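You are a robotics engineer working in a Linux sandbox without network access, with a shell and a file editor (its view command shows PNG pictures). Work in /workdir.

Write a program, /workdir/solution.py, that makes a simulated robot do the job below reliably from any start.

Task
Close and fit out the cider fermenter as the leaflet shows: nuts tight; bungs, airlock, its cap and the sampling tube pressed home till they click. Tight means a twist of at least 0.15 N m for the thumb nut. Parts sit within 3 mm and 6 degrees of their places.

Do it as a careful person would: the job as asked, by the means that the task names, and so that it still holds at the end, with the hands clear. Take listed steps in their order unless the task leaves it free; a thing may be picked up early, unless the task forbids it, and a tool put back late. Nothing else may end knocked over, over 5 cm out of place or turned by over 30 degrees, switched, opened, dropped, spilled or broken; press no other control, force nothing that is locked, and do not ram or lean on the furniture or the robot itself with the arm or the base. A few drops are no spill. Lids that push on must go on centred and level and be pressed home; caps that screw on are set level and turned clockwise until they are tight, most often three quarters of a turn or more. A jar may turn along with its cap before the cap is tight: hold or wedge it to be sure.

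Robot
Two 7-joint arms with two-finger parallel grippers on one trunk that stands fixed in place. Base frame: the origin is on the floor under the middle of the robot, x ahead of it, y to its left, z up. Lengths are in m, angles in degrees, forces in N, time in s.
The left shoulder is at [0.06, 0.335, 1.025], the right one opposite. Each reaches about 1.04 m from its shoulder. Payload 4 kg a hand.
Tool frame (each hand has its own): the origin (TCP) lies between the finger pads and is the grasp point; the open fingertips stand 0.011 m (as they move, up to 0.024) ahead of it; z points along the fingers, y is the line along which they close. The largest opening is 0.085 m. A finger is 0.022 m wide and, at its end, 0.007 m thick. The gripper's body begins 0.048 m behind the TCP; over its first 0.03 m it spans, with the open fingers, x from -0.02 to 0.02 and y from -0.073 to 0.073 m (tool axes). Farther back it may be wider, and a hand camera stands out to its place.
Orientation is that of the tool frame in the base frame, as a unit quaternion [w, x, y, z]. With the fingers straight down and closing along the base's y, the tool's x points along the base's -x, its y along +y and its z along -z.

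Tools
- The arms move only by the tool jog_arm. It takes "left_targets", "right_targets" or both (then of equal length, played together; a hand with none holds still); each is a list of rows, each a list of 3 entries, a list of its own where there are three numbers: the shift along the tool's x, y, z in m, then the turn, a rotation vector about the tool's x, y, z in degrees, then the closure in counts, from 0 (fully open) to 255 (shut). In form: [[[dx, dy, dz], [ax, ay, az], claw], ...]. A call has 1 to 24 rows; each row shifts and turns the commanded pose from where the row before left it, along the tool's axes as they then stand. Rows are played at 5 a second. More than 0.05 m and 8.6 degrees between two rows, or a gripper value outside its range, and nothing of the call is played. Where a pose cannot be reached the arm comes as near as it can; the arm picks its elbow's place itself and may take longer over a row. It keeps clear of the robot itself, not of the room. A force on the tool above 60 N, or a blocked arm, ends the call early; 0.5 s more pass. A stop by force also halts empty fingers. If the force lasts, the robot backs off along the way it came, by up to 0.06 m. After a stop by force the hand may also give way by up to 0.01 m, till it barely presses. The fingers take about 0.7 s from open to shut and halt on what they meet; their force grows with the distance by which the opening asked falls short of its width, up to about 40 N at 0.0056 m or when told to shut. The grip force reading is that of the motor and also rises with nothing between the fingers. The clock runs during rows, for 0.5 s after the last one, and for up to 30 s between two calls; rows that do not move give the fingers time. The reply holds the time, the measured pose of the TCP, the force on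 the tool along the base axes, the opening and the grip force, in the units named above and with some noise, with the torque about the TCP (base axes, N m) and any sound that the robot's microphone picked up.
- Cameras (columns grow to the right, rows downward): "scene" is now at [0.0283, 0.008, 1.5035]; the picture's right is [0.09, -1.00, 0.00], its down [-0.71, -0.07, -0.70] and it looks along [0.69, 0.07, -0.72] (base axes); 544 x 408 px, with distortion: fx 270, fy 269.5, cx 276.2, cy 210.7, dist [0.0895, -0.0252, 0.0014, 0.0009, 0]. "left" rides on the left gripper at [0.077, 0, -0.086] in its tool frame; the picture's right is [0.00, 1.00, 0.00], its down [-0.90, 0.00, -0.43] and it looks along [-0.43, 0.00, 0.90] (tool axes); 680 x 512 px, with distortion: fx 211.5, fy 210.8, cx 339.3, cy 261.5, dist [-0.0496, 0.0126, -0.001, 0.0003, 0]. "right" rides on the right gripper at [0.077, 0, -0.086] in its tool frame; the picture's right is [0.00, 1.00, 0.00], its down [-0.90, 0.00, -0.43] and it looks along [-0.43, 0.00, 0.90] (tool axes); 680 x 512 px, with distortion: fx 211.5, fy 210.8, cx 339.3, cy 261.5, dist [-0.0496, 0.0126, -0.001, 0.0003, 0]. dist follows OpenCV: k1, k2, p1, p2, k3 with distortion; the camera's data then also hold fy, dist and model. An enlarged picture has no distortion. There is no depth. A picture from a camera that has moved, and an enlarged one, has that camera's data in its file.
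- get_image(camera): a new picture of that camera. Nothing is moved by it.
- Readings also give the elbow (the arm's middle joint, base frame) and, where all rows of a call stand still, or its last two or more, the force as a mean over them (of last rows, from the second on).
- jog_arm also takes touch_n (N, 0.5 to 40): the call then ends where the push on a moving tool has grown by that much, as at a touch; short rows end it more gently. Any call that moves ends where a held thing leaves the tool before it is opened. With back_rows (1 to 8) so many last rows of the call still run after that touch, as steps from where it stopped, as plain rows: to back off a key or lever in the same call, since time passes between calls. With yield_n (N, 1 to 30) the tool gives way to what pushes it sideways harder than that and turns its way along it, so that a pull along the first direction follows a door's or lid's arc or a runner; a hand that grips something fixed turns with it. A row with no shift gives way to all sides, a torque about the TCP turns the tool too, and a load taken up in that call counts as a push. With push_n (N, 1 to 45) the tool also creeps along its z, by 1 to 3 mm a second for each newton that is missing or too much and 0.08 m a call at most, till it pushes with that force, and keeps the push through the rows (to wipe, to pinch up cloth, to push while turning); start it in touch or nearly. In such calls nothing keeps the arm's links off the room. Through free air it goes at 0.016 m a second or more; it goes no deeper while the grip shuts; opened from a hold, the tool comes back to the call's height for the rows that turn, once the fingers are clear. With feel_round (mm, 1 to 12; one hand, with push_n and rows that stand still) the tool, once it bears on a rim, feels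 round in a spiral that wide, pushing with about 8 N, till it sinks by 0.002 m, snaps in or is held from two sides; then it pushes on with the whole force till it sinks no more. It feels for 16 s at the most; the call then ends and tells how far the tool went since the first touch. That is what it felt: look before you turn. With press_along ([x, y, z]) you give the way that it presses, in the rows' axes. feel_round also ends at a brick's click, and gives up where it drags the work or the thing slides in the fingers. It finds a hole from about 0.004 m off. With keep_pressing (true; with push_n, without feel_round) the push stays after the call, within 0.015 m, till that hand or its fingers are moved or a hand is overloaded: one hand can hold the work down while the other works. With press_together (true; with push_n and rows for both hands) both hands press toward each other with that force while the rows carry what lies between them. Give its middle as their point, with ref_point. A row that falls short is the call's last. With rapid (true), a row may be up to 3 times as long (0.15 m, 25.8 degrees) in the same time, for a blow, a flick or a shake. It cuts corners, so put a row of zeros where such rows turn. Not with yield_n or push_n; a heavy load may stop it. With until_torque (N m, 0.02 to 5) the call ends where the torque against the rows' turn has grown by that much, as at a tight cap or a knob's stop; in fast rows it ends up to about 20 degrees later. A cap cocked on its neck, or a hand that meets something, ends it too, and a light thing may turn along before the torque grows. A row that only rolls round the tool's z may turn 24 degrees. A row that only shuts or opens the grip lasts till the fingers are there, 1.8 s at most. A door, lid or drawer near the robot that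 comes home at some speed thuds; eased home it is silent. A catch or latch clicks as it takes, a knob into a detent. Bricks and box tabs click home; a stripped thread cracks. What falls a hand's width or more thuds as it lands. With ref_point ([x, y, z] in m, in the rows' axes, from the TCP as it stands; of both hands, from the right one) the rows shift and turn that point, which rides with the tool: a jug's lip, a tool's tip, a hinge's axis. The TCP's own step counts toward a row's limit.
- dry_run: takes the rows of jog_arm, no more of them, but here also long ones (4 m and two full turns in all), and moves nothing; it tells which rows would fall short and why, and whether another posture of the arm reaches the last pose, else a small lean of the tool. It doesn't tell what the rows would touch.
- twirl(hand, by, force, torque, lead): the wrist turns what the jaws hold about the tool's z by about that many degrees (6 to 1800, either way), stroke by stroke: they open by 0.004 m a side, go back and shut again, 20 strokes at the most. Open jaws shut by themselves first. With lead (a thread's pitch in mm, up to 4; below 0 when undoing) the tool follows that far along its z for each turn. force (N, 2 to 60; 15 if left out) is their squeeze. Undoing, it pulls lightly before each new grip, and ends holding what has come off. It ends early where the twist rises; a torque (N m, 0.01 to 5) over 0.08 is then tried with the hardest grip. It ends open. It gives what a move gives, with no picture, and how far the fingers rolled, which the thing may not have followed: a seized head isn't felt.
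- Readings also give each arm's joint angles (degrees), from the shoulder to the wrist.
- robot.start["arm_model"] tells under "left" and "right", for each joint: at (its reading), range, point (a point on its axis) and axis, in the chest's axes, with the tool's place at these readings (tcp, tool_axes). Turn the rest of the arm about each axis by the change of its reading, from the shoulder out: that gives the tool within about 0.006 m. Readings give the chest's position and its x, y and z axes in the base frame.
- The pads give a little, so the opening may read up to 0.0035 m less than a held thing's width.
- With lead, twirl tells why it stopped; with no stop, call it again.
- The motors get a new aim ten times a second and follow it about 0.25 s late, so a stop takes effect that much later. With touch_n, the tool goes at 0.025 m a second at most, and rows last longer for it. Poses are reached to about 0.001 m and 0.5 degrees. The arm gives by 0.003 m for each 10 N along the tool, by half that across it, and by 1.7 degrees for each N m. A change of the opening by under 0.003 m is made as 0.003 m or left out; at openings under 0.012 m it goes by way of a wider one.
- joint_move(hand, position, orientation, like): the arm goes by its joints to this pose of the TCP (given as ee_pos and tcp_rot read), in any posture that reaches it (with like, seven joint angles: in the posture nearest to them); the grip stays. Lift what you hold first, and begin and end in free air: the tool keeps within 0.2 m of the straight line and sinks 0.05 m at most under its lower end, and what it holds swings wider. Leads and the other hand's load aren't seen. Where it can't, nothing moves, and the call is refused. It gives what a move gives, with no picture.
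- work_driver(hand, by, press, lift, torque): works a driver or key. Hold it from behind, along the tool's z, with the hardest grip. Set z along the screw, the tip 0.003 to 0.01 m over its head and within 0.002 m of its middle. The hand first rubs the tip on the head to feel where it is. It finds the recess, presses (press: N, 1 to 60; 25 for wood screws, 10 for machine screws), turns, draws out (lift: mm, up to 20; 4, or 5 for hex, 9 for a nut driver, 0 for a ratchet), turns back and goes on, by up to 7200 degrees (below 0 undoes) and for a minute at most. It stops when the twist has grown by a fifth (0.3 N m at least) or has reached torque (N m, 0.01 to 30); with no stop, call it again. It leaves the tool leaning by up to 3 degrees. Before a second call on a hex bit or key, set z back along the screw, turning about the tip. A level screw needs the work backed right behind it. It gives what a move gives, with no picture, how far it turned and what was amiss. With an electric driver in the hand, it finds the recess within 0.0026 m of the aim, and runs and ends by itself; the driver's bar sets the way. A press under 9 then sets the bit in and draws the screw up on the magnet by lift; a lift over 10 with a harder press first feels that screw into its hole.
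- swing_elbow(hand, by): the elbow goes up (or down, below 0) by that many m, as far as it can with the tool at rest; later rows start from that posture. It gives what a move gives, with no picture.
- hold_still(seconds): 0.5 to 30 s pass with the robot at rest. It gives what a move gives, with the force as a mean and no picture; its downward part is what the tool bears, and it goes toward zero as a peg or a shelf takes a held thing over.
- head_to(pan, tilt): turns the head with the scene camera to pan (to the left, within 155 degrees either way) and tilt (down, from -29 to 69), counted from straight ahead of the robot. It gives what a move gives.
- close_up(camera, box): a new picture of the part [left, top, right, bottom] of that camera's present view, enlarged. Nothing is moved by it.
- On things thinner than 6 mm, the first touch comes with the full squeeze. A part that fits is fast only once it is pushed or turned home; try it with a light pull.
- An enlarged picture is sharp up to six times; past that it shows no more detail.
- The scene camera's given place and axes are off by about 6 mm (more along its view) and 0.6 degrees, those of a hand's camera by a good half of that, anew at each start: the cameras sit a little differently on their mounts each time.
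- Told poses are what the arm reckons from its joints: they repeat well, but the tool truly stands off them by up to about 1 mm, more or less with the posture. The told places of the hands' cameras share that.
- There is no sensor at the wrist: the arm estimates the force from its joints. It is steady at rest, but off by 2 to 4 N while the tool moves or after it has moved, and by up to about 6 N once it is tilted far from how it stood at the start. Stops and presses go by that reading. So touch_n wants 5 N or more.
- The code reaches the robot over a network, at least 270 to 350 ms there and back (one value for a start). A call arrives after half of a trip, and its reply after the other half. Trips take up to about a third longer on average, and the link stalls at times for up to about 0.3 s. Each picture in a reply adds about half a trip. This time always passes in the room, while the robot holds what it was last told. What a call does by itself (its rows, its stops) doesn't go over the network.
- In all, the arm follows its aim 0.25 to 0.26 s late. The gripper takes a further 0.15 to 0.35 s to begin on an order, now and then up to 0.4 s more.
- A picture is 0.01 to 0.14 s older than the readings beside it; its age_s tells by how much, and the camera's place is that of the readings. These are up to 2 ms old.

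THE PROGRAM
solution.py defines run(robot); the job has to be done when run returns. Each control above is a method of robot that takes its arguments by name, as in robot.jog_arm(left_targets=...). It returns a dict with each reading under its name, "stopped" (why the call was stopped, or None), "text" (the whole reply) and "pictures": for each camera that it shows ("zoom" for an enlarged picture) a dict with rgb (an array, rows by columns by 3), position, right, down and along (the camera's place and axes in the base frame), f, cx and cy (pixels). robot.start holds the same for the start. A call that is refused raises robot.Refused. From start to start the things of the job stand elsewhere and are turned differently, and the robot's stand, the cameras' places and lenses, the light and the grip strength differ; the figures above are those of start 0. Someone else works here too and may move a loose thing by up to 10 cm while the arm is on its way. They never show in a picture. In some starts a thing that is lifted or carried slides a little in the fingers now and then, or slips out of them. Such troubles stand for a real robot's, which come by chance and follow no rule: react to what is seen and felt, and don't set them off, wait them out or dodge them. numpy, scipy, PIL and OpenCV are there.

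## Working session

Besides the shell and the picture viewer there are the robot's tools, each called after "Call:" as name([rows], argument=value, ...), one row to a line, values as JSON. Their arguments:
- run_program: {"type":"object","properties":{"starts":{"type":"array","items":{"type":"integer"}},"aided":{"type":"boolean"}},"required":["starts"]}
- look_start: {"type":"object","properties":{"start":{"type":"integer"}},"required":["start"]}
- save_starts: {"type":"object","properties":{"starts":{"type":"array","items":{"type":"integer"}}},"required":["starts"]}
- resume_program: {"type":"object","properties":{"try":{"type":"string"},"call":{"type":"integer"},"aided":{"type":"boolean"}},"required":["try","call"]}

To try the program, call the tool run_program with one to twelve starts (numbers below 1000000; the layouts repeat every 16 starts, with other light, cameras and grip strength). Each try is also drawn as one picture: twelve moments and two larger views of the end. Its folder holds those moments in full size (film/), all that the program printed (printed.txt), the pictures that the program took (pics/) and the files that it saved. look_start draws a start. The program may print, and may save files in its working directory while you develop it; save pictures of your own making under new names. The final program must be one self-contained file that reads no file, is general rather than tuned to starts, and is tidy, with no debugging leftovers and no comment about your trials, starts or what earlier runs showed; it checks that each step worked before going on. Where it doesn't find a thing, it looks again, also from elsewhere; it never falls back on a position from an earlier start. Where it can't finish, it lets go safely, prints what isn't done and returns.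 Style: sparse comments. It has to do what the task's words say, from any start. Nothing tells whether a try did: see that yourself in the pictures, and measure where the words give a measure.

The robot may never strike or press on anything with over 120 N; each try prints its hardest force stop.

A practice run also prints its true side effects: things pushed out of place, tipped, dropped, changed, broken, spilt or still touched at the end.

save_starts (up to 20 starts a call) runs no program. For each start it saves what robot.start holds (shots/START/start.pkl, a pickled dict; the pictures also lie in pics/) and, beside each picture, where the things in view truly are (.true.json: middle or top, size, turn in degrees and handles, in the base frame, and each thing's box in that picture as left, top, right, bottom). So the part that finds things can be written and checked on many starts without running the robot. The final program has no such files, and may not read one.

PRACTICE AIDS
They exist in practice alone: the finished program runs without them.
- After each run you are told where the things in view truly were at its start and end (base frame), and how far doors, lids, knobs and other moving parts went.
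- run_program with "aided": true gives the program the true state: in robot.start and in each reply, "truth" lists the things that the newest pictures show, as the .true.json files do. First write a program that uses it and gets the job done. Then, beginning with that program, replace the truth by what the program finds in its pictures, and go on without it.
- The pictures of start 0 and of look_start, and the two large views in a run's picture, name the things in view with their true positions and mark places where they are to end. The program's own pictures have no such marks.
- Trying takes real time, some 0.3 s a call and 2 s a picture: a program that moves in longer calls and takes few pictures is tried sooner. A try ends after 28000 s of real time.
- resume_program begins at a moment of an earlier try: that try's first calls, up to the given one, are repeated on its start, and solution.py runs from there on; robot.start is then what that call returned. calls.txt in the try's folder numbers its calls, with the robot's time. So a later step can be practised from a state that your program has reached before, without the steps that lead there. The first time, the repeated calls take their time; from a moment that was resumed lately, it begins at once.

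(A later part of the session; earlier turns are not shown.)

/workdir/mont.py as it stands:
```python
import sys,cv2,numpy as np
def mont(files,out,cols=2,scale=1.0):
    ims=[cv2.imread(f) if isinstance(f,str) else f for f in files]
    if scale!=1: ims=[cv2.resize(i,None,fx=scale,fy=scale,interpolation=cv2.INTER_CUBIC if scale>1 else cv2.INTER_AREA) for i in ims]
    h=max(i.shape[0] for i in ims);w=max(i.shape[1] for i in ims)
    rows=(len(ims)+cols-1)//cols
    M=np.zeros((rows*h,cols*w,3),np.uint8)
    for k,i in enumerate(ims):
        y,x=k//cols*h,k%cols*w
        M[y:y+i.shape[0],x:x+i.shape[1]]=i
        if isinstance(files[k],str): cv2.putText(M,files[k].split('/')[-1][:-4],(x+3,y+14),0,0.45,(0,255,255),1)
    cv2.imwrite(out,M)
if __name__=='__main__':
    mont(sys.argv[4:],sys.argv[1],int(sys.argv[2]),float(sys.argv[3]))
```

```bash
cd /workdir; cp -r src bak/src2; grep -v "^  p\[" runs/021_start0/printed.txt | cut -c1-150; grep -E "^  p\[.*(thermo|airlock|bell)" runs/021_start0/printed.txt | sed 's/shifts.*part/part/' | cut -c1-150 | head -30
```

```text
resumed /workdir/runs/018_start0/ck_246.pkl 870.3 869.9
red bung left 0.0279 lean 15 870.3
   entered red bung [-0.1833  0.5424 10.4737] 0.277364981320157
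   press 10 [-1.7  0.7  9.9] 4.0 13.5 
   press 15 [-0.4  1.1 14.7] 4.7 13.5 
   press 20 [ 0.3  0.8 18.6] 6.0 13.5 
   press 25 [-0.1  1.4 24. ] 10.1 13.5 heard: snap
   eased [2.1 0.6 2.8] 10.1
   inspect red bung [265, 266] [0.8  0.95] [-0.0462 -0.035   0.3222] 0.4
   truth red bung [0.746, 0.055, 0.913] -137.0 0
   home [0.7456 0.0549 0.913 ]
== checkpoint red bung: call 267 t=903.2 cpu=4
blue bung left 0.0218 lean 5 932.7
   entered blue bung [ 0.1822  0.2599 11.5987] 0.33773080647594467
   press 10 [0.2 0.8 8.4] 3.8 14.6 
   press 15 [-2.4  1.9 15.7] 4.9 14.6 
   press 20 [-1.1  1.2 20.3] 6.0 14.6 
   press 25 [-1.8  1.8 25.1] 6.4 14.6 
   press 30 [-1.6  1.1 30.1] 10.8 14.6 heard: snap
   eased [2.  0.5 1.5] 10.8
   inspect blue bung [304, 305] [0.73 0.87] [0.3138 0.4242 1.4777] 0.9
   truth blue bung [0.704, 0.089, 0.913] -115.0 0
   home [0.7042 0.0894 0.913 ]
== checkpoint blue bung: call 306 t=974.4 cpu=11
yellow bung left 0.0153 lean 10 1006.3
   entered yellow bung [ 0.1219  0.5576 10.9249] 0.23037877095814233
   press 10 [-0.4  0.4  8.5] 3.4 13.9 
   press 15 [-2.3  1.  14.9] 4.2 13.9 
   press 20 [-0.3  0.3 18.9] 5.2 13.9 
   press 25 [-1.9  0.9 24.9] 6.3 13.9 
   press 30 [-0.4  0.2 29.5] 10.1 13.9 heard: snap
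   eased [ 1.5 -0.1  2.1] 10.1
   inspect yellow bung [345, 346] [0.76 0.8 ] [0.1969 0.1961 1.0159] 0.5
   truth yellow bung [0.695, 0.036, 0.913] 24.0 0
   home [0.6954 0.0358 0.913 ]
== checkpoint yellow bung: call 347 t=1050.0 cpu=18
airlock body left 0.032 lean 55 1087.4
   entered airlock body [-0.1818 -0.3005  0.6763] 0.19673977362427017
   press 10 [-0.2 -2.4 10.3] 0.3 3.7 
   press 15 [-0.1 -2.2 14.6] 0.5 3.7 
   press 20 [-1.4 -1.5 19.9] 1.7 3.7 heard: snap
   eased [ 1.3 -1.8  1.7] 1.6
   inspect airlock body [388, 389] [0.65 0.67] [ 0.2638 -0.0905 -0.6547] 0.1
   truth airlock body [0.746, 0.055, 0.94] -145.0 0
   home [0.7459 0.0547 0.9406]
== checkpoint airlock body: call 390 t=1143.1 cpu=25
bell right 0.0187 lean 35 1172.1
   entered bell [0.2495 0.5559 2.0784] 0.46902692855005623
   inspect bell [425, 426] [0.73 0.71] [-0.6779  1.1129 -0.4192] 0.9
   truth airlock bell [0.747, 0.055, 0.964] 18.0 0
   home [0.7456 0.0546 0.9635]
== checkpoint bell: call 427 t=1212.7 cpu=31
airlock cap right 0.0384 lean 28 1245.0
   entered airlock cap [-0.1184  0.248   2.8228] 0.2521264073518889
   press 10 [-0.3 -0.7  9.7] 0.1 5.8 
   press 15 [ 1.  -0.4 14.7] 0.2 5.8 
   press 20 [-0.7 -0.9 19.9] 0.5 5.8 
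   press 25 [-0.6 -1.2 25. ] 1.1 5.8 
   press 30 [ 1.8 -0.4 30.1] 1.8 5.8 heard: snap
   eased [4.6 0.8 1.9] 1.6
   inspect airlock cap [474, 475] [0.76 0.84] [ 0.4454 -0.2117  1.7878] 0.3
   truth airlock cap [0.746, 0.055, 0.975] -130.0 0
   home [0.7456 0.0547 0.9734]
== checkpoint airlock cap: call 476 t=1295.8 cpu=39
thermometer right 0.0377 lean 37 1328.1
   entered thermometer [ 0.7039 -1.1897 94.4642] 0.9594734563615249
   entered thermometer [ 0.6351 -1.2753 94.2632] 0.7299891325351143
   entered thermometer [ 0.4414 -0.2512 94.3465] 0.3491294255408277
   entered thermometer [-0.232   0.4463 -0.2872] 0.12213638233925132
   inspect thermometer [558, 559] [0.64 0.77] [1.2245 0.5286 0.2888] 0.6
   truth thermometer [0.705, 0.089, 0.89] 94.0 0
   home [0.7042 0.0895 0.8886]
== checkpoint thermometer: call 560 t=1427.4 cpu=56
sampling tube right 0.016 lean 20 1459.1
   entered sampling tube [ 0.9163 -0.3164 -0.2545] 0.7636301848535507
   press 10 [ 1.6 -1.7  9.9] 0.2 2.7 
   press 15 [ 2.2 -0.5 13.7] 1.1 2.7 heard: snap
   eased [2.5 0.  0.5] 1.0
   inspect sampling tube [598, 599] [0.6  0.65] [ 1.1364 -0.0719 -0.6898] 0.5
   truth sampling tube [0.695, 0.036, 0.897] -71.0 0
   home [0.695  0.0364 0.8985]
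== checkpoint sampling tube: call 600 t=1504.9 cpu=62
  p[372, 374] airlock body t=1113.8 place [0.6  0.66] part [0.69 0.7 ] off [0.71 0.27 0.96] [ 0.4 -0.4  0.2]
  p[376, 377] airlock body t=1116.7 place [0.58 0.67] part [0.67 0.66] off [-0.37  0.21 -0.09] [-0.1 -0.1  0. ]
  p[380, 381] airlock body t=1124.9 place [0.59 0.62] part [0.71 0.76] off [-0.03 -0.19  0.01] [-0.2  0.2 -0.1]
  p[411, 413] bell t=1195.2 place [0.59 0.51] part [0.76 0.84] off [ 0.77 -2.46  3.26] [-2.7 -0.3  0.9]
  p[417, 418] bell t=1200.0 place [0.68 0.5 ] part [0.77 0.87] off [ 0.07 -0.36 -0.48] [-0.4 -0.1  0.1]
  p[421, 422] bell t=1207.4 place [0.7  0.55] part [0.7  0.68] off [-0.14  0.25  0.07] [-0.   0.3 -0.1]
  p[448, 450] airlock cap t=1255.7 place [0.61 0.49] part [0.88 0.68] off [-0.68 -1.27  0.96] [-0.7  0.5  0.2]
  p[452, 453] airlock cap t=1258.4 place [0.61 0.48] part [0.91 0.78] off [-0.3   0.59 -1.53] [ 0.2 -0.1 -0.1]
  p[455, 456] airlock cap t=1261.5 place [0.61 0.45] part [0.91 0.54] off [ 0.63 -0.62  1.08] [-0.7 -0.   0.2]
  p[458, 459] airlock cap t=1264.6 place [0.59 0.46] part [0.93 0.74] off [-0.08  0.55  0.09] [ 0.6  0.  -0.1]
  p[464, 465] airlock cap t=1271.9 place [0.64 0.57] part [0.94 0.76] off [ 0.07  0.   -0.16] [ 0.1 -0.1 -0. ]
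  p[498, 500] thermometer t=1341.0 place [0.56 0.58] part [0.8  0.65] off [ 2.01 -0.56 -0.24] [-0.4 -1.4 -0.3]
  p[502, 503] thermometer t=1343.8 place [0.56 0.58] part [0.73 0.59] off [0.05 0.13 0.14] [-0.  0.  0.]
  p[507, 508] thermometer t=1351.8 place [0.58 0.58] part [0.75 0.6 ] off [-0.5   1.29 -0.29] [ 0.7  0.4 -0. ]
  p[511, 513] thermometer t=1358.5 place [0.58 0.58] part [0.74 0.6 ] off [ 0.8  -0.12 -0.17] [ 0.  -0.4 -0.1]
  p[515, 516] thermometer t=1361.3 place [0.58 0.59] part [0.74 0.56] off [ 0.61 -0.47 -0.14] [-0.1 -0.6 -0.1]
  p[518, 519] thermometer t=1364.6 place [0.59 0.59] part [0.76 0.58] off [ 0.09 -0.14  0.29] [-0.1  0.   0. ]
  p[523, 524] thermometer t=1372.8 place [0.58 0.58] part [0.73 0.6 ] off [-1.01  1.78  0.05] [ 0.9  0.6 -0. ]
  p[527, 529] thermometer t=1379.3 place [0.59 0.58] part [0.72 0.61] off [-0.76  0.15  0.06] [0.2 0.4 0.1]
  p[531, 532] thermometer t=1381.9 place [0.61 0.58] part [0.76 0.57] off [-0.28  0.45 -0.39] [0.1 0.1 0. ]
  p[534, 535] thermometer t=1384.9 place [0.6  0.58] part [0.76 0.58] off [-0.02  0.16  0.45] [ 0.  0. -0.]
  p[539, 540] thermometer t=1392.4 place [0.6  0.57] part [0.77 0.61] off [-0.14  0.07 -0.21] [-0.   0.1  0. ]
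  p[543, 545] thermometer t=1398.8 place [0.61 0.58] part [0.75 0.61] off [ 0.23 -0.27  0.26] [ 0.  0. -0.]
  p[548, 549] thermometer t=1402.4 place [0.6  0.58] part [0.72 0.59] off [ 0.1  -0.22  0.1 ] [-0.1 -0.3 -0.1]
  p[554, 555] thermometer t=1421.9 place [0.5  0.56] part [0.66 0.55] off [-0.27 -0.2   0.17] [-0.2  0.3  0.1]
```

View /workdir/runs/021_start0/film.png

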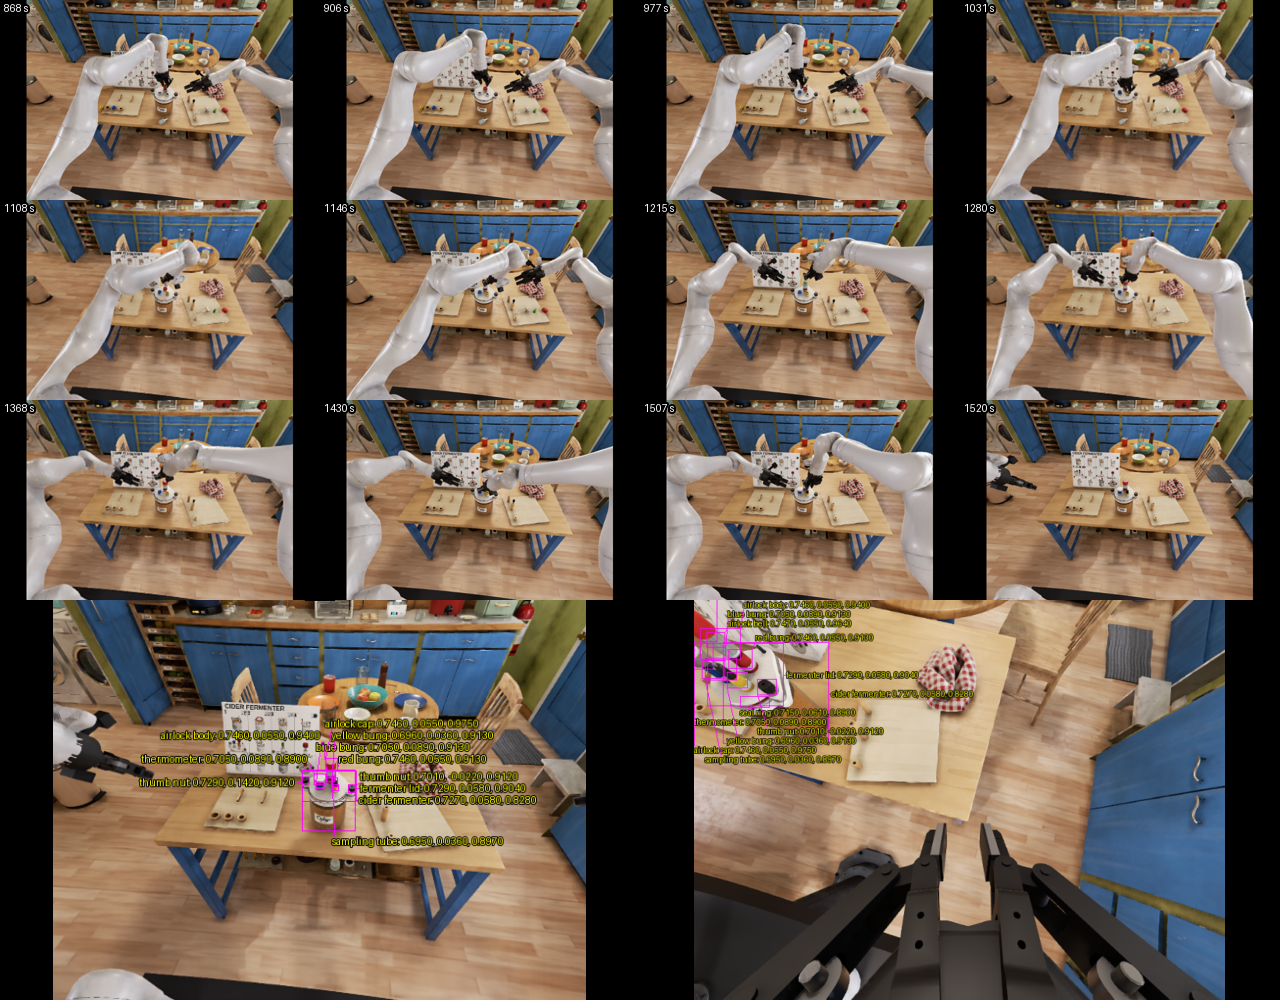

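```bash
cd /workdir; cat > crop.py <<'EOF'
import sys,cv2,numpy as np
# crop.py out cols scale file:x:y:half ...
out,cols,sc=sys.argv[1],int(sys.argv[2]),float(sys.argv[3]); T=[]
for a in sys.argv[4:]:
    f,x,y,h=a.split(':'); x,y,h=int(x),int(y),int(h); im=cv2.copyMakeBorder(cv2.imread(f),h,h,h,h,cv2.BORDER_CONSTANT)
    t=cv2.resize(im[y:y+2*h,x:x+2*h],None,fx=sc,fy=sc,interpolation=cv2.INTER_CUBIC); cv2.putText(t,f.split('/')[-1],(4,14),0,0.45,(0,255,255),1); T.append(t)
while len(T)%cols: T.append(T[0]*0)
cv2.imwrite(out,np.vstack([np.hstack(T[k:k+cols]) for k in range(0,len(T),cols)]))
EOF
python3 mont.py /tmp/m.jpg 2 1 runs/021_start0/p0{502,503,507,508}_o.jpg; grep -E "^#(50[4-6]|53[6-8]|55[0-3])" runs/021_start0/log.txt | cut -c1-230
```

```text
#504 jog_arm right {} rows=1 t=1347.0 p=[0.6917, 0.0817, 1.0531] q=[12, 40, -39, 71, 44, 36, -26] F=[2.1, -0.2, 0.4] M=[-0.08, 0.35, 0.31] gap=0.0377 gf=39.0 | 
#505 jog_arm right {'touch_n': 6} rows=24 t=1349.8 p=[0.6925, 0.0817, 1.047] q=[13, 41, -38, 72, 44, 34, -27] F=[1.9, -0.1, 1.5] M=[0.03, 0.44, 0.25] gap=0.0377 gf=39.0 | stopped in row 9 (right hand): the force on the tool change
#506 jog_arm right {'touch_n': 6} rows=24 t=1351.8 p=[0.6924, 0.0815, 1.047] q=[13, 41, -38, 72, 44, 34, -27] F=[1.2, 0.0, 2.0] M=[-0.05, 0.35, 0.17] gap=0.0377 gf=39.2 | stopped in row 5 (right hand): the force on the tool change
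#536 jog_arm right {} rows=1 t=1387.8 p=[0.6919, 0.0807, 1.0529] q=[13, 39, -37, 74, 45, 32, -28] F=[1.4, 0.9, -0.1] M=[0.04, 0.27, 0.14] gap=0.0377 gf=39.6 | 
#537 jog_arm right {'touch_n': 6} rows=24 t=1390.3 p=[0.6916, 0.0811, 1.0466] q=[13, 39, -36, 75, 45, 30, -29] F=[1.9, 1.4, 2.9] M=[-0.25, 0.57, 0.11] gap=0.0377 gf=39.2 | stopped in row 8 (right hand): the force on the tool chang
#538 jog_arm right {'touch_n': 6} rows=24 t=1392.4 p=[0.6915, 0.0811, 1.0466] q=[14, 39, -36, 75, 45, 30, -29] F=[2.0, 1.9, 3.3] M=[-0.28, 0.52, 0.09] gap=0.0377 gf=39.3 | stopped in row 6 (right hand): the force on the tool chang
#550 jog_arm right {} rows=1 t=1405.4 p=[0.6912, 0.0816, 1.0527] q=[13, 39, -36, 74, 44, 31, -28] F=[0.1, 1.0, 0.2] M=[-0.11, 0.22, -0.05] gap=0.0377 gf=39.6 | 
#551 jog_arm right {'touch_n': 6} rows=24 t=1411.1 p=[0.6925, 0.0819, 1.0155] q=[14, 41, -33, 77, 46, 26, -31] F=[-1.0, 1.9, 1.1] M=[0.08, 0.42, 0.21] gap=0.0377 gf=39.1 | 
#552 jog_arm right {'touch_n': 6} rows=24 t=1416.8 p=[0.6922, 0.0811, 0.9791] q=[17, 42, -28, 81, 48, 20, -35] F=[-0.4, 1.4, 2.8] M=[0.23, 0.53, 0.4] gap=0.0377 gf=39.5 | 
#553 jog_arm right {'touch_n': 6} rows=20 t=1421.9 p=[0.6924, 0.0807, 0.9515] q=[19, 43, -23, 83, 50, 15, -38] F=[0.8, 2.2, 1.5] M=[-0.06, 0.35, 0.19] gap=0.0371 gf=39.5 | stopped in row 20 (right hand): the force on the tool chan
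```

View /tmp/m.jpg

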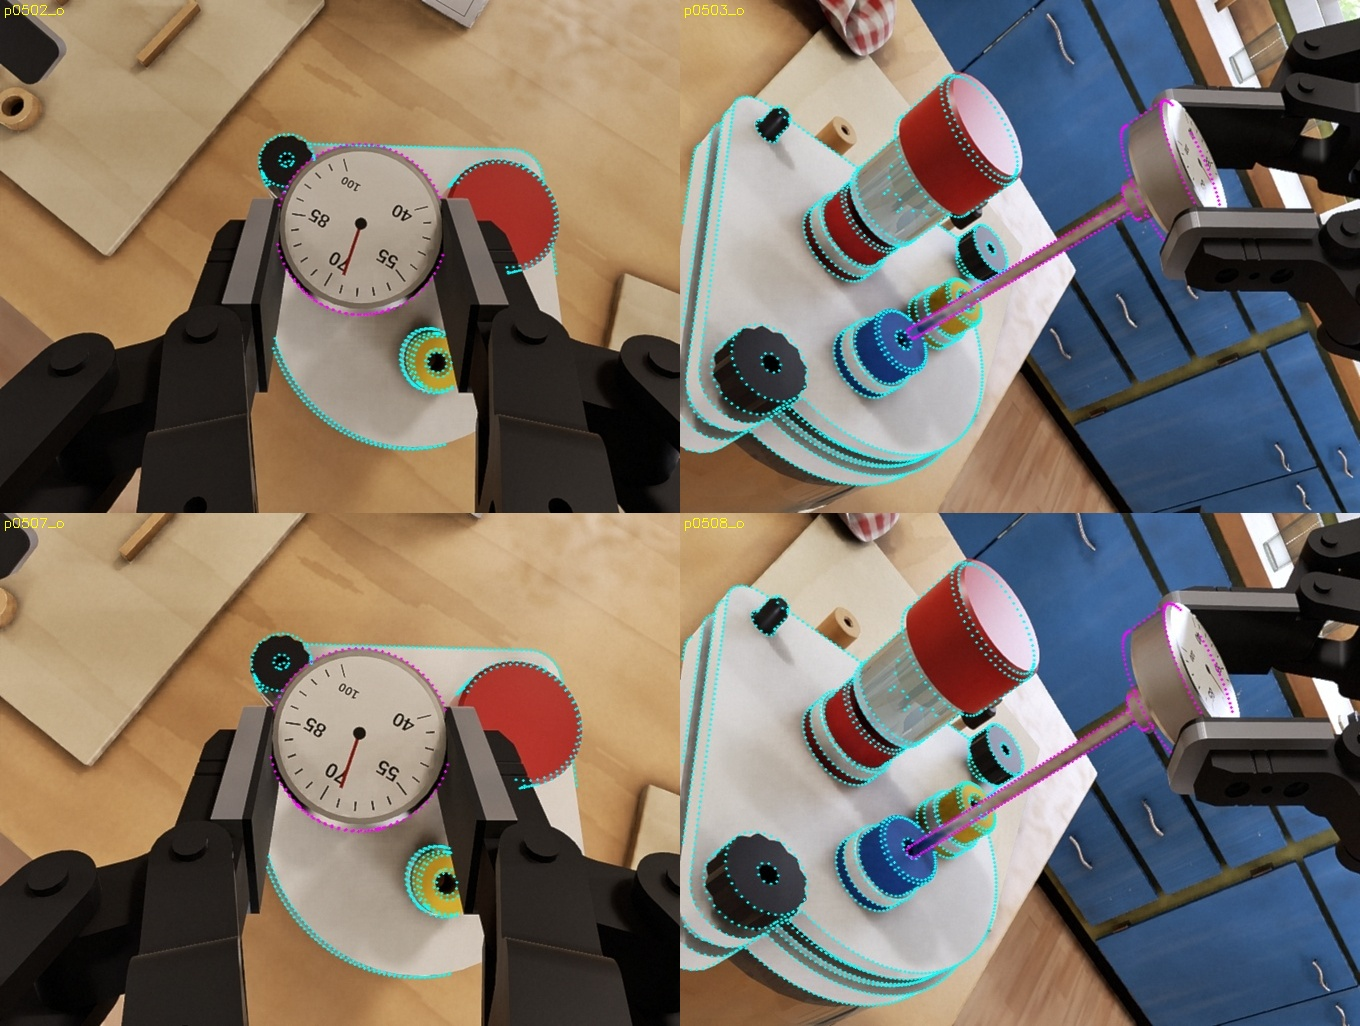

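```bash
cd /workdir && ls && wc -l src/*.py x_*.py && cat src/a_base.py src/b_shapes.py src/c_parts.py
```

```text
all_search.sh
bak
build.sh
crop.py
dev.py
mont.py
off.py
pics
runs
shots
solution.py
src
start0
sv
t_cal.py
t_clut.py
t_col.py
t_col2.py
t_crop.py
t_dbg.py
t_geo.py
t_geo2.py
t_geo3.py
t_geo4.py
t_geo5.py
t_grip.py
t_jar.py
t_kin.py
t_mock.py
t_mock2.py
t_plan.py
t_prof.py
t_search.py
t_spot.py
   176 src/a_base.py
   216 src/b_shapes.py
   109 src/c_parts.py
   268 src/d_fit.py
   126 src/e_find.py
   171 src/f_rig.py
   185 src/g_paths.py
   107 src/h_grips.py
   266 src/i_eyes.py
   198 src/j_hands.py
   217 src/k_place.py
    15 src/l_job.py
    48 src/x_dev.py
    42 src/x_geo.py
    41 src/x_log.py
    61 src/x_rig0.py
    14 src/x_survey.py
    13 src/x_t1.py
    27 src/x_t2.py
    14 src/x_t3.py
    10 src/x_t4.py
     5 src/x_t5.py
    14 src/x_t6.py
  2343 totalwc: 'x_*.py': No such file or directory
```

```bash
cd /workdir && cat src/d_fit.py src/f_rig.py
```

```text
# ---------------------------------------------------------------- fitting shapes to pictures

# Ranges of log(red / green), log(green / blue) and log brightness, all against white.
COLOURS = {
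    "red": (0.7, 9, -0.4, 0.42, -3, 1), "orange": (0.5, 1.4, 0.3, 1.3, -2.2, 1), "yellow": (0, 0.55, 0.62, 9, -2, 1),
    "green": (-9, -0.18, 0.05, 2, -2.8, 1), "blue": (-9, 0, -9, -0.3, -3, 1), "black": (-0.3, 0.3, -0.35, 0.25, -9, -1.0),
    "brass": (0.1, 0.9, 0.3, 9, -3, 1), "pale": (-0.3, 0.07, -0.2, 0.09, -1.3, 1),
    "white": (-0.08, 0.07, -0.1, 0.09, -0.8, 1), "board": (0.01, 0.15, 0.1, 0.3, -1.2, 0.5), "wood": (0.1, 0.45, 0.17, 0.7, -1.6, 0.5),
    "cloth": (0.35, 9, -0.3, 0.2, -2.2, 1),
}
MAP_CORNER, MAP_SIZE = np.array([0.42, -0.75]), np.array([0.75, 1.5])


def hues(rgb):
    red, green, blue = np.moveaxis(np.log(rgb.astype(np.float32) + 6), -1, 0)
    return np.stack([red - green, green - blue, np.maximum(np.maximum(red, green), blue)], -1)


def sample(image, uv):
    uv = uv.astype(np.float32)
    flat = uv.reshape(len(uv), -1, 2)
    out = cv2.remap(image, flat[..., 0], flat[..., 1], cv2.INTER_LINEAR, borderMode=cv2.BORDER_REPLICATE)
    return out.reshape(uv.shape[:-1] + image.shape[2:])


class View:
    """An enlarged picture and the pose of its camera."""

    def __init__(self, camera, picture, mount, hands=(), white=None):
        self.camera, self.rgb, self.white = camera, picture["rgb"], white
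        self.hands = self.screens = list(hands)
        axes = np.column_stack([picture[k] for k in ("right", "down", "along")])
        self.T = pose(Rotation.from_matrix(axes).as_matrix(), picture["position"]) @ mount
        self.f, self.centre = picture["f"], np.array([picture["cx"], picture["cy"]])
        self.size = np.array(self.rgb.shape[1::-1])
        self.tone = cv2.GaussianBlur(np.log(self.rgb.astype(np.float32) + 20), (0, 0), 0.7)
        self.hues = hues(cv2.GaussianBlur(self.rgb, (0, 0), 1.0))
        self.grains, self.masks = {}, {}

    @property
    def eye(self):
        return self.T[:3, 3]

    def project(self, P):
        x, y, z = self.T[:3, :3].T @ np.reshape(P, (-1, 3)).T - (self.eye @ self.T[:3, :3])[:, None]
        z = self.f / np.maximum(z, 1e-3)
        return np.stack([x * z + self.centre[0], y * z + self.centre[1]], -1).reshape(np.shape(P)[:-1] + (2,))

    def ray(self, uv):
        xy = (uv - self.centre) / self.f
        return unit(np.concatenate([xy, np.ones_like(xy[..., :1])], -1) @ self.T[:3, :3].T)

    def on_level(self, uv, z):
        d = self.ray(uv)
        return self.eye + d * (z - self.eye[2]) / np.minimum(d[..., 2:], -1e-3)

    def pixel(self, P):
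        """The size of a pixel at that place."""
        return max((P - self.eye) @ self.T[:3, 2], 0.02) / self.f

    def like(self, colour):
        if colour not in self.masks:
            low, high = np.reshape(COLOURS[colour], (3, 2)).T + self.white
            inside = np.minimum(self.hues - low, high - self.hues).min(-1)
            self.masks[colour] = np.clip(0.5 + inside / 0.04, 0, 1).astype(np.float32)
        return self.masks[colour]

    def covered(self, screens):
        """The pixels that these things take up."""
        mask = np.zeros(self.rgb.shape[:2], np.uint8)
        for shape, T in screens:
            for corners in apply(T, shape.corners) if isinstance(shape, Gripper) else shape.lumps(T):
                if ((corners - self.eye) @ self.T[:3, 2]).max() > 0.01:
                    cv2.fillConvexPoly(mask, cv2.convexHull(np.clip(self.project(corners), -9e3, 9e3).astype(np.int32)), 1)
        return mask > 0

    def patches(self, mask, level, area):
        """The convex hulls of the parts of a mask that are larger than that area, in square metres."""
        hulls = np.zeros(mask.shape, np.uint8)
        for contour in cv2.findContours(mask.astype(np.uint8), cv2.RETR_EXTERNAL, cv2.CHAIN_APPROX_SIMPLE)[0]:
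            if cv2.contourArea(contour) > 200 and cv2.contourArea(self.on_level(contour[:, 0], level)[:, :2].astype(np.float32)) > area:
                cv2.fillConvexPoly(hulls, cv2.convexHull(contour), 1)
        return hulls > 0

    def grain(self, blur):
        """How strongly edges run which way, as two pictures of the doubled angle."""
        blur = 1.4 ** round(np.log(max(blur, 1.0)) / np.log(1.4))
        if blur not in self.grains:
            tone = cv2.GaussianBlur(self.tone, (0, 0), min(blur / 2, 1.5))
            gx, gy = (cv2.Sobel(tone, cv2.CV_32F, *d, scale=1 / 8) for d in ((1, 0), (0, 1)))
            xx, xy, yy = ((a * b).sum(-1) for a, b in ((gx, gx), (gx, gy), (gy, gy)))
            field = np.dstack([xx - yy, 2 * xy]) / (xx + yy + 0.02 ** 2)[..., None]
            self.grains[blur] = cv2.GaussianBlur(field, (0, 0), blur) * max(blur / 2, 1.0)
        return self.grains[blur]

    def framed(self, uv):
        u, v = uv[..., 0], uv[..., 1]
        return (u > 2) & (v > 2) & (u < self.size[0] - 3) & (v < self.size[1] - 3)

    def laid_flat(self, image, z, cell):
        """The image as a map of the table top at that level; rows run along x."""
        K = np.array([[self.f, 0, self.centre[0]], [0, self.f, self.centre[1]], [0, 0, 1]])
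        H = K @ self.T[:3, :3].T @ np.column_stack([[0, cell, 0], [cell, 0, 0], [*MAP_CORNER, z] - self.eye])
        return cv2.warpPerspective(image, H, tuple((MAP_SIZE / cell).astype(int)[::-1]), flags=cv2.WARP_INVERSE_MAP)

    def shows(self, P):
        seen = self.framed(self.project(P))
        for shape, T in self.screens:
            back = inv(T)
            seen[seen] = ~shape.hides(apply(back, P[seen]), apply(back, self.eye))
        return seen


def outline(view, shape, T, count=150):
    """Edge points that the view should show, where they fall in it, and the normals there."""
    spacing = max(shape.radius * 6 / count, 2.5 * view.pixel(apply(T, shape.middle)))
    points, tangents = shape.edges(apply(inv(T), view.eye), spacing)
    P, D = apply(T, points), tangents @ T[:3, :3].T
    seen = view.shows(P)
    P, D = P[seen], D[seen]
    uv = view.project(P)
    step = view.project(P + D * spacing) - uv
    length = norm(step) * view.pixel(apply(T, shape.middle))
    return P, uv, unit(step) @ [[0, 1], [-1, 0]], length


def nearest_edges(view, uv, normals, reach):
    """Offset along each normal to the likeliest edge, and how clear that edge is."""
    steps = np.arange(-int(reach) - 3, int(reach) + 4.0)
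    across = normals @ [[0, 1], [-1, 0]]
    line = uv[:, None] + steps[:, None] * normals[:, None]
    a, b, c = [sample(view.tone, line + s * across[:, None]) for s in (-1.5, 0, 1.5)]
    tone = (a + b + c) / 3
    slope = norm(tone[:, 2:] - tone[:, :-2]) / 2
    skew = norm(c - a)[:, 1:-1] / 3
    mid = slope[:, 1:-1]
    clear = np.maximum(mid - 1.5 * skew[:, 1:-1], 0)
    clear = clear ** 2 / (clear ** 2 + 0.025 ** 2)
    peak = (mid >= slope[:, :-2]) & (mid > slope[:, 2:])
    merit = peak * clear * mid ** 0.3 * np.exp(-0.5 * (steps[2:-2] / (0.6 * reach)) ** 2)
    k, rows = merit.argmax(1), np.arange(len(uv))
    before, at, after = slope[rows, k], slope[rows, k + 1], slope[rows, k + 2]
    fine = np.clip(0.5 * (after - before) / np.maximum(2 * at - before - after, 1e-6), -0.5, 0.5)
    return steps[2:-2][k] + fine, clear[rows, k] * peak[rows, k]


def doubled(normals):
    return np.stack([normals[..., 0] ** 2 - normals[..., 1] ** 2, 2 * normals[..., 0] * normals[..., 1]], -1)


def best_shift(view, shape, T, reach, depth=0.0):
    """The shift, up to the reach across the view and the depth along it, that lays the shape best on the edges."""
    _, uv, normals, length = outline(view, shape, T)
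    if len(uv) < 5:
        return np.zeros(3)
    middle = apply(T, shape.middle)
    pixel, centre, away = view.pixel(middle), view.project(middle), middle - view.eye
    steps = np.linspace(-1, 1, 25) * reach / pixel
    grid = np.stack(np.meshgrid(steps, steps), -1).reshape(-1, 2)
    grain, found = view.grain(0.7 * (steps[1] - steps[0])), []
    for farther in np.linspace(-1, 1, 7) * depth / norm(away) if depth else [0.0]:
        match = np.sum(sample(grain, centre + (uv - centre) / (1 + farther) + grid[:, None]) * doubled(normals), -1) @ length
        match *= 1 - 0.1 * (norm(grid) / steps[-1]) ** 2
        found.append((match.max(), farther * away + view.T[:3, :2] @ grid[match.argmax()] * pixel))
    return max(found, key=lambda f: f[0])[1]


def twist(T, change, about):
    return shifted(turned(T, Rotation.from_rotvec(change[3:]).as_matrix(), about), change[:3])


def doubt(shift, tilt, turn=None, axes=np.eye(3)):
    """Weights that tie a pose to its first guess; shifts in m and angles in degrees, along the axes."""
    angles = np.radians(np.ones(3) * (tilt if turn is None else [tilt, tilt, turn]))
    W = np.zeros((6, 6))
    W[:3, :3] = axes @ np.diag(1 / (np.ones(3) * shift) ** 2) @ axes.T
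    W[3:, 3:] = axes @ np.diag(1 / angles ** 2) @ axes.T
    return W


class Fit:
    """Moves a shape till its edges lie on those of the pictures.

    Each view may shift a little; with mounts, the cameras' seats are corrected too."""

    SLACK = {"left": 0.0005, "right": 0.0005, "scene": 0.002}

    def __init__(self, shape, T, views, ties, reaches=(3, 2, 1.2, 0.7, 0.5, 0.5), slack=1.0, mounts=None,
                 search=0.0, count=150):
        self.shape, self.views, self.T = shape, views, T
        cameras = sorted({v.camera for v in views}) if mounts else []
        size = 6 + 3 * len(views) + 6 * len(cameras)
        shifts = [slice(6 + 3 * k, 9 + 3 * k) for k in range(len(views))]
        seats = {c: slice(size - 6 * k - 6, size - 6 * k) for k, c in enumerate(cameras)}
        prior, x = np.zeros((size, size)), np.zeros(size)
        prior[:6, :6] = ties
        for view, k in zip(views, shifts):
            prior[k, k] = np.eye(3) / (slack * self.SLACK[view.camera]) ** 2
        for camera, k in seats.items():
            prior[k, k] = doubt(0.006, 0.6) if camera == "scene" else doubt(0.003, 0.35)
        told = [v.T for v in views]
        if search:
            for view, k in zip(views, shifts):
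                for reach in (search, search / 3):
                    x[k] -= best_shift(view, shape, shifted(T, -x[k]), reach, reach)
                view.T = shifted(view.T, x[k])
        for reach in reaches:
            H, g = prior.copy(), -prior @ x
            for view, k in zip(views, shifts):
                P, J, off, weight = self.measure(view, reach / 1000, count)
                rows = np.zeros((len(P), size))
                rows[:, :6] = np.hstack([J, np.cross(P - apply(self.T, shape.middle), J)])
                rows[:, k] = -J
                if mounts:
                    R = view.T[:3, :3]
                    rows[:, seats[view.camera]] = -np.hstack([J @ R, np.cross(P - view.eye, J) @ R])
                H += rows.T @ (rows * weight[:, None])
                g += rows.T @ (off * weight)
            step = np.linalg.solve(H, g)
            x += step
            self.T = twist(self.T, step[:6], apply(self.T, shape.middle))
            for view, first, k in zip(views, told, shifts):
                seat = twist(np.eye(4), x[seats[view.camera]], np.zeros(3)) if mounts else np.eye(4)
                view.T = shifted(first @ seat, x[k])
        self.spread = np.linalg.inv(H)[:6, :6]
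        self.judge(count)
        self.poses = [v.T for v in views]
        for view, first in zip(views, told):
            view.T = first
        for camera, k in seats.items():
            mounts[camera] = mounts[camera] @ twist(np.eye(4), x[k], np.zeros(3))

    def measure(self, view, reach, count):
        P, uv, normals, length = outline(view, self.shape, self.T, count)
        if len(P) < 5:
            return np.zeros((0, 3)), np.zeros((0, 3)), np.zeros(0), np.zeros(0)
        pixel = view.pixel(apply(self.T, self.shape.middle))
        reach = max(reach / pixel, 2.0)
        off, clear = nearest_edges(view, uv, normals, reach)
        depth = (P - view.eye) @ view.T[:3, 2]
        J = np.column_stack([normals, -np.sum(normals * (uv - view.centre), 1) / view.f])
        J = J @ view.T[:3, :3].T * (view.f / depth)[:, None]
        noise = max(1.2, 0.0003 / pixel, 0.25 * reach)
        weight = clear * length / length.max() / (1 + (off / (0.4 * reach)) ** 2) / noise ** 2
        return P, J, off, weight

    def judge(self, count):
        """Share of the edges that were found in each view, and the net length that they explain."""
        self.shares, self.lengths = [], []
        for view in self.views:
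            P, uv, normals, length = outline(view, self.shape, self.T, count)
            found = np.zeros(len(P))
            if len(P):
                close = max(0.0003 / view.pixel(apply(self.T, self.shape.middle)), 0.9)
                off, clear = nearest_edges(view, uv, normals, 2 * close)
                found = clear * np.exp(-0.5 * (off / close) ** 2)
            self.lengths.append(length.sum())
            self.shares.append(found @ length / max(length.sum(), 1e-9))
        self.share = np.dot(self.shares, self.lengths) / max(sum(self.lengths), 1e-9)
        self.score = (self.share - 0.4) * sum(self.lengths)

    def keep(self):
        """Leaves the views where they agree with the shape."""
        for view, T in zip(self.views, self.poses):
            view.T = T
        return self


# ---------------------------------------------------------------- the robot

def fingertip(gap):
    """How far the fingertips stand ahead of the TCP."""
    return 0.024 - 0.057 + np.sqrt(0.057 ** 2 - (gap / 2 - 0.006) ** 2)


class Gripper:
    """Boxes round the fingers, the palm, the camera and the wrist, in the tool frame."""

    solid = True

    def __init__(self, gap, camera=True, tip=None):
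        g, tip = gap / 2, fingertip(gap) if tip is None else tip
        finger = [[-0.011, g, tip - 0.038, 0.011, g + 0.007, tip],
                  [-0.0135, g + 0.002, tip - 0.052, 0.0135, g + 0.018, tip - 0.034],
                  [-0.0195, g - 0.004, tip - 0.078, 0.0195, g + 0.027, tip - 0.048]]
        boxes = np.array(finger + [[a, -e, c, d, -b, f] for a, b, c, d, e, f in finger])
        body = [[-0.02, -0.063 - g / 4, -0.105, 0.02, 0.063 + g / 4, -0.05],
                [-0.036, -0.043, -0.15, 0.036, 0.043, -0.08],
                [-0.058, -0.025, -0.125, -0.02, 0.025, -0.076],
                [-0.045, -0.045, -0.35, 0.045, 0.045, -0.14]]
        lens = [[0.02, -0.025, -0.13, 0.102, 0.025, -0.076], [0.02, -0.048, -0.175, 0.085, 0.048, -0.128]]
        boxes = np.vstack([boxes, body] + lens * camera)
        self.centres, self.halves = (boxes[:, :3] + boxes[:, 3:]) / 2, (boxes[:, 3:] - boxes[:, :3]) / 2
        signs = np.array([[x, y, z] for x in (-1, 1) for y in (-1, 1) for z in (-1, 1)])
        self.corners = self.centres[:, None] + self.halves[:, None] * signs

    def tightness(self, points, strictness=1.0):
        """Zero if the points are well clear of the hand, more as they come close, and infinite if they are in its way."""
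        points = points[(np.abs(points[:, 1]) < 0.1) & (points[:, 2] < 0.04) & (np.abs(points[:, 0] - 0.02) < 0.1)]
        out = np.maximum(np.abs(points[:, None] - self.centres) - self.halves, 0)
        least = np.array([1.5, 2, 2.5] * 2 + [4, 6, 6, 8, 6, 8])[:len(self.centres)] / 1000 * strictness
        share = (np.sqrt(np.einsum("ijk,ijk->ij", out, out).min(0, initial=1.0)) / least).min()
        return np.inf if share < 1 else 1.5 * max(1 - (share - 1) / 3, 0) ** 2

    def skin(self):
        points = []
        for centre, half in zip(self.centres, self.halves):
            counts = (half * 2 / (0.003 if half[1] < 0.016 else 0.008)).astype(int) + 2
            grid = np.stack(np.meshgrid(*[np.linspace(-1, 1, n) for n in counts]), -1).reshape(-1, 3)
            points.append(centre + half * grid[np.abs(grid).max(1) == 1])
        return np.vstack(points)

    def hides(self, points, eye):
        rays = (eye - points)[:, None] + 1e-12
        a = (self.centres - self.halves - 0.0005 - points[:, None]) / rays
        b = (self.centres + self.halves + 0.0005 - points[:, None]) / rays
        enter, leave = np.minimum(a, b).max(-1), np.maximum(a, b).min(-1)
        return ((enter < leave) & (leave > 0) & (enter < 1)).any(1)


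def hand_balls(gap):
    """Balls (x, y, z, radius) that cover the hand, in the tool frame."""
    g, tip = gap / 2, fingertip(gap)
    half = [[0, g + 0.004, tip - 0.01, 0.015], [0, g + 0.008, tip - 0.032, 0.018], [0, g + 0.012, tip - 0.06, 0.026],
            [0, 0.045, -0.08, 0.033], [0.06, 0.025, -0.15, 0.036]]
    middle = [[0, 0, z, 0.05] for z in (-0.1, -0.135, -0.175, -0.22, -0.265, -0.31)]
    middle += [[0.078, 0, -0.1, 0.034], [-0.04, 0, -0.1, 0.034]]
    return np.array([[x, side * y, z, r] for x, y, z, r in half for side in (1, -1)] + middle)


class Rig:
    """The robot's controls, in poses of the base frame."""

    def __init__(self, robot):
        self.robot, self.state = robot, robot.start
        self.arms = {hand: Arm(hand, robot.start) for hand in HANDS}
        self.claw = {hand: 0 for hand in HANDS}
        self.aims = {hand: self.tool(hand) for hand in HANDS}
        self.lenses = robot.start["pictures"]
        self.mounts = {camera: np.eye(4) for camera in self.lenses}
        self.whites = {camera: None for camera in self.lenses}

    def call(self, name, **arguments):
        reply = getattr(self.robot, name)(**arguments)
        if "time" in reply:
            self.state = reply
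        return reply

    def tool(self, hand):
        w, x, y, z = self.state[hand + "_tcp_rot"]
        return pose(Rotation.from_quat([x, y, z, w]).as_matrix(), self.state[hand + "_ee_pos"])

    def joints(self, hand):
        return np.array(self.state[hand + "_joint angles"], float)

    def gap(self, hand):
        return float(self.state[hand + "_finger_gap"])

    def force(self, hand):
        return np.array(self.state[hand + "_wrist_force"], float)

    def rows(self, hand, path, step):
        A, rows = self.aims[hand], []
        for B in path:
            D = inv(A) @ B
            if norm(D[:3, 3]) > 0.2:
                raise Trouble(f"the {hand} hand is far from where it should be")
            count = int(max(norm(D[:3, 3]) / step, np.degrees(norm(rotvec(D[:3, :3]))) / 8)) + 1
            stops = [between(A, B, k / count) for k in range(count + 1)]
            for D in (inv(P) @ Q for P, Q in zip(stops, stops[1:])):
                rows.append([D[:3, 3].tolist(), np.degrees(rotvec(D[:3, :3])).tolist(), self.claw[hand]])
            A = B
        return rows

    def play(self, hand, rows, **options):
        """Plays rows, and keeps track of the commanded pose from which the next ones will count."""
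        for k in range(0, len(rows), 24):
            reply = self.call("jog_arm", **{hand + "_targets": rows[k:k + 24]}, **options)
            for shift, turn, _ in rows[k:k + 24]:
                self.aims[hand] = self.aims[hand] @ pose(Rotation.from_rotvec(turn, degrees=True).as_matrix(), shift)
            if reply["stopped"] or {"push_n", "yield_n"} & set(options):
                self.aims[hand] = self.tool(hand)
            if reply["stopped"]:
                break
        return reply

    def still(self, hand, count):
        return [[[0, 0, 0], [0, 0, 0], self.claw[hand]]] * count

    def slide(self, hand, *path, step=0.04, **options):
        return self.play(hand, self.rows(hand, path, step), **options)

    def settle(self, hand, T, step=0.02):
        """Goes to a pose in free air, and makes up for what the arm fell short."""
        for _ in range(3):
            reply = self.slide(hand, T, step=step)
            off = inv(self.tool(hand)) @ T
            there = norm(off[:3, 3]) < 0.0012 and norm(rotvec(off[:3, :3])) < 0.01
            self.aims[hand] = between(self.aims[hand], self.tool(hand), 0.25 if there else 0.8)
            if reply["stopped"] or there:
                break
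        if reply["stopped"] or norm(off[:3, 3]) > 0.003:
            raise Trouble(f"the {hand} hand did not get to its place ({reply['stopped']})")

    def open_to(self, hand, gap):
        self.claw[hand] = int(np.clip(round(255 * (1 - gap / MAX_GAP)), 0, 255))
        return self.play(hand, self.still(hand, 2))

    def swing(self, hand, T, joints):
        x, y, z, w = Rotation.from_matrix(T[:3, :3]).as_quat()
        reply = self.call("joint_move", hand=hand, position=T[:3, 3].tolist(), orientation=[w, x, y, z], like=joints.tolist())
        self.aims[hand] = self.tool(hand) if reply["stopped"] else T.copy()
        return reply

    def camera_pose(self, camera):
        if camera in HANDS:
            return self.tool(camera) @ pose(CAMERA_AXES, CAMERA_AT)
        lens = self.lenses[camera]
        return pose(np.column_stack([lens[k] for k in ("right", "down", "along")]), lens["position"])

    def picture(self, camera, points, border=0.01):
        """An enlarged view round the points, or None if they lie outside the camera's sight."""
        lens, X = self.lenses[camera], apply(inv(self.camera_pose(camera)), np.atleast_2d(points))
        if X[:, 2].min() < 0.02:
            return None
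        xy = X[:, :2] / X[:, 2:]
        r2 = np.minimum(np.sum(xy ** 2, 1, keepdims=True), 3.5)
        uv = [lens["cx"], lens["cy"]] + lens["f"] * xy * (1 + lens["dist"][0] * r2 + lens["dist"][1] * r2 ** 2)
        size, middle = np.array(lens["rgb"].shape[1::-1]), (uv.min(0) + uv.max(0)) / 2
        if np.any((middle < 0) | (middle > size)):
            return None
        share = np.clip(((np.ptp(uv, axis=0) + 2 * lens["f"] * border / X[:, 2].mean()) / size).max(), 1 / 6, 0.95)
        corner = np.clip(middle - share * size / 2, 0, size * (1 - share))
        box = [int(v) for v in (*corner, *(corner + share * size))]
        picture = self.call("close_up", camera=camera, box=box)["pictures"]["zoom"]
        hands = [(Gripper(self.gap(hand), hand != camera), self.tool(hand)) for hand in HANDS]
        return View(camera, picture, self.mounts[camera], hands, self.whites[camera])
```

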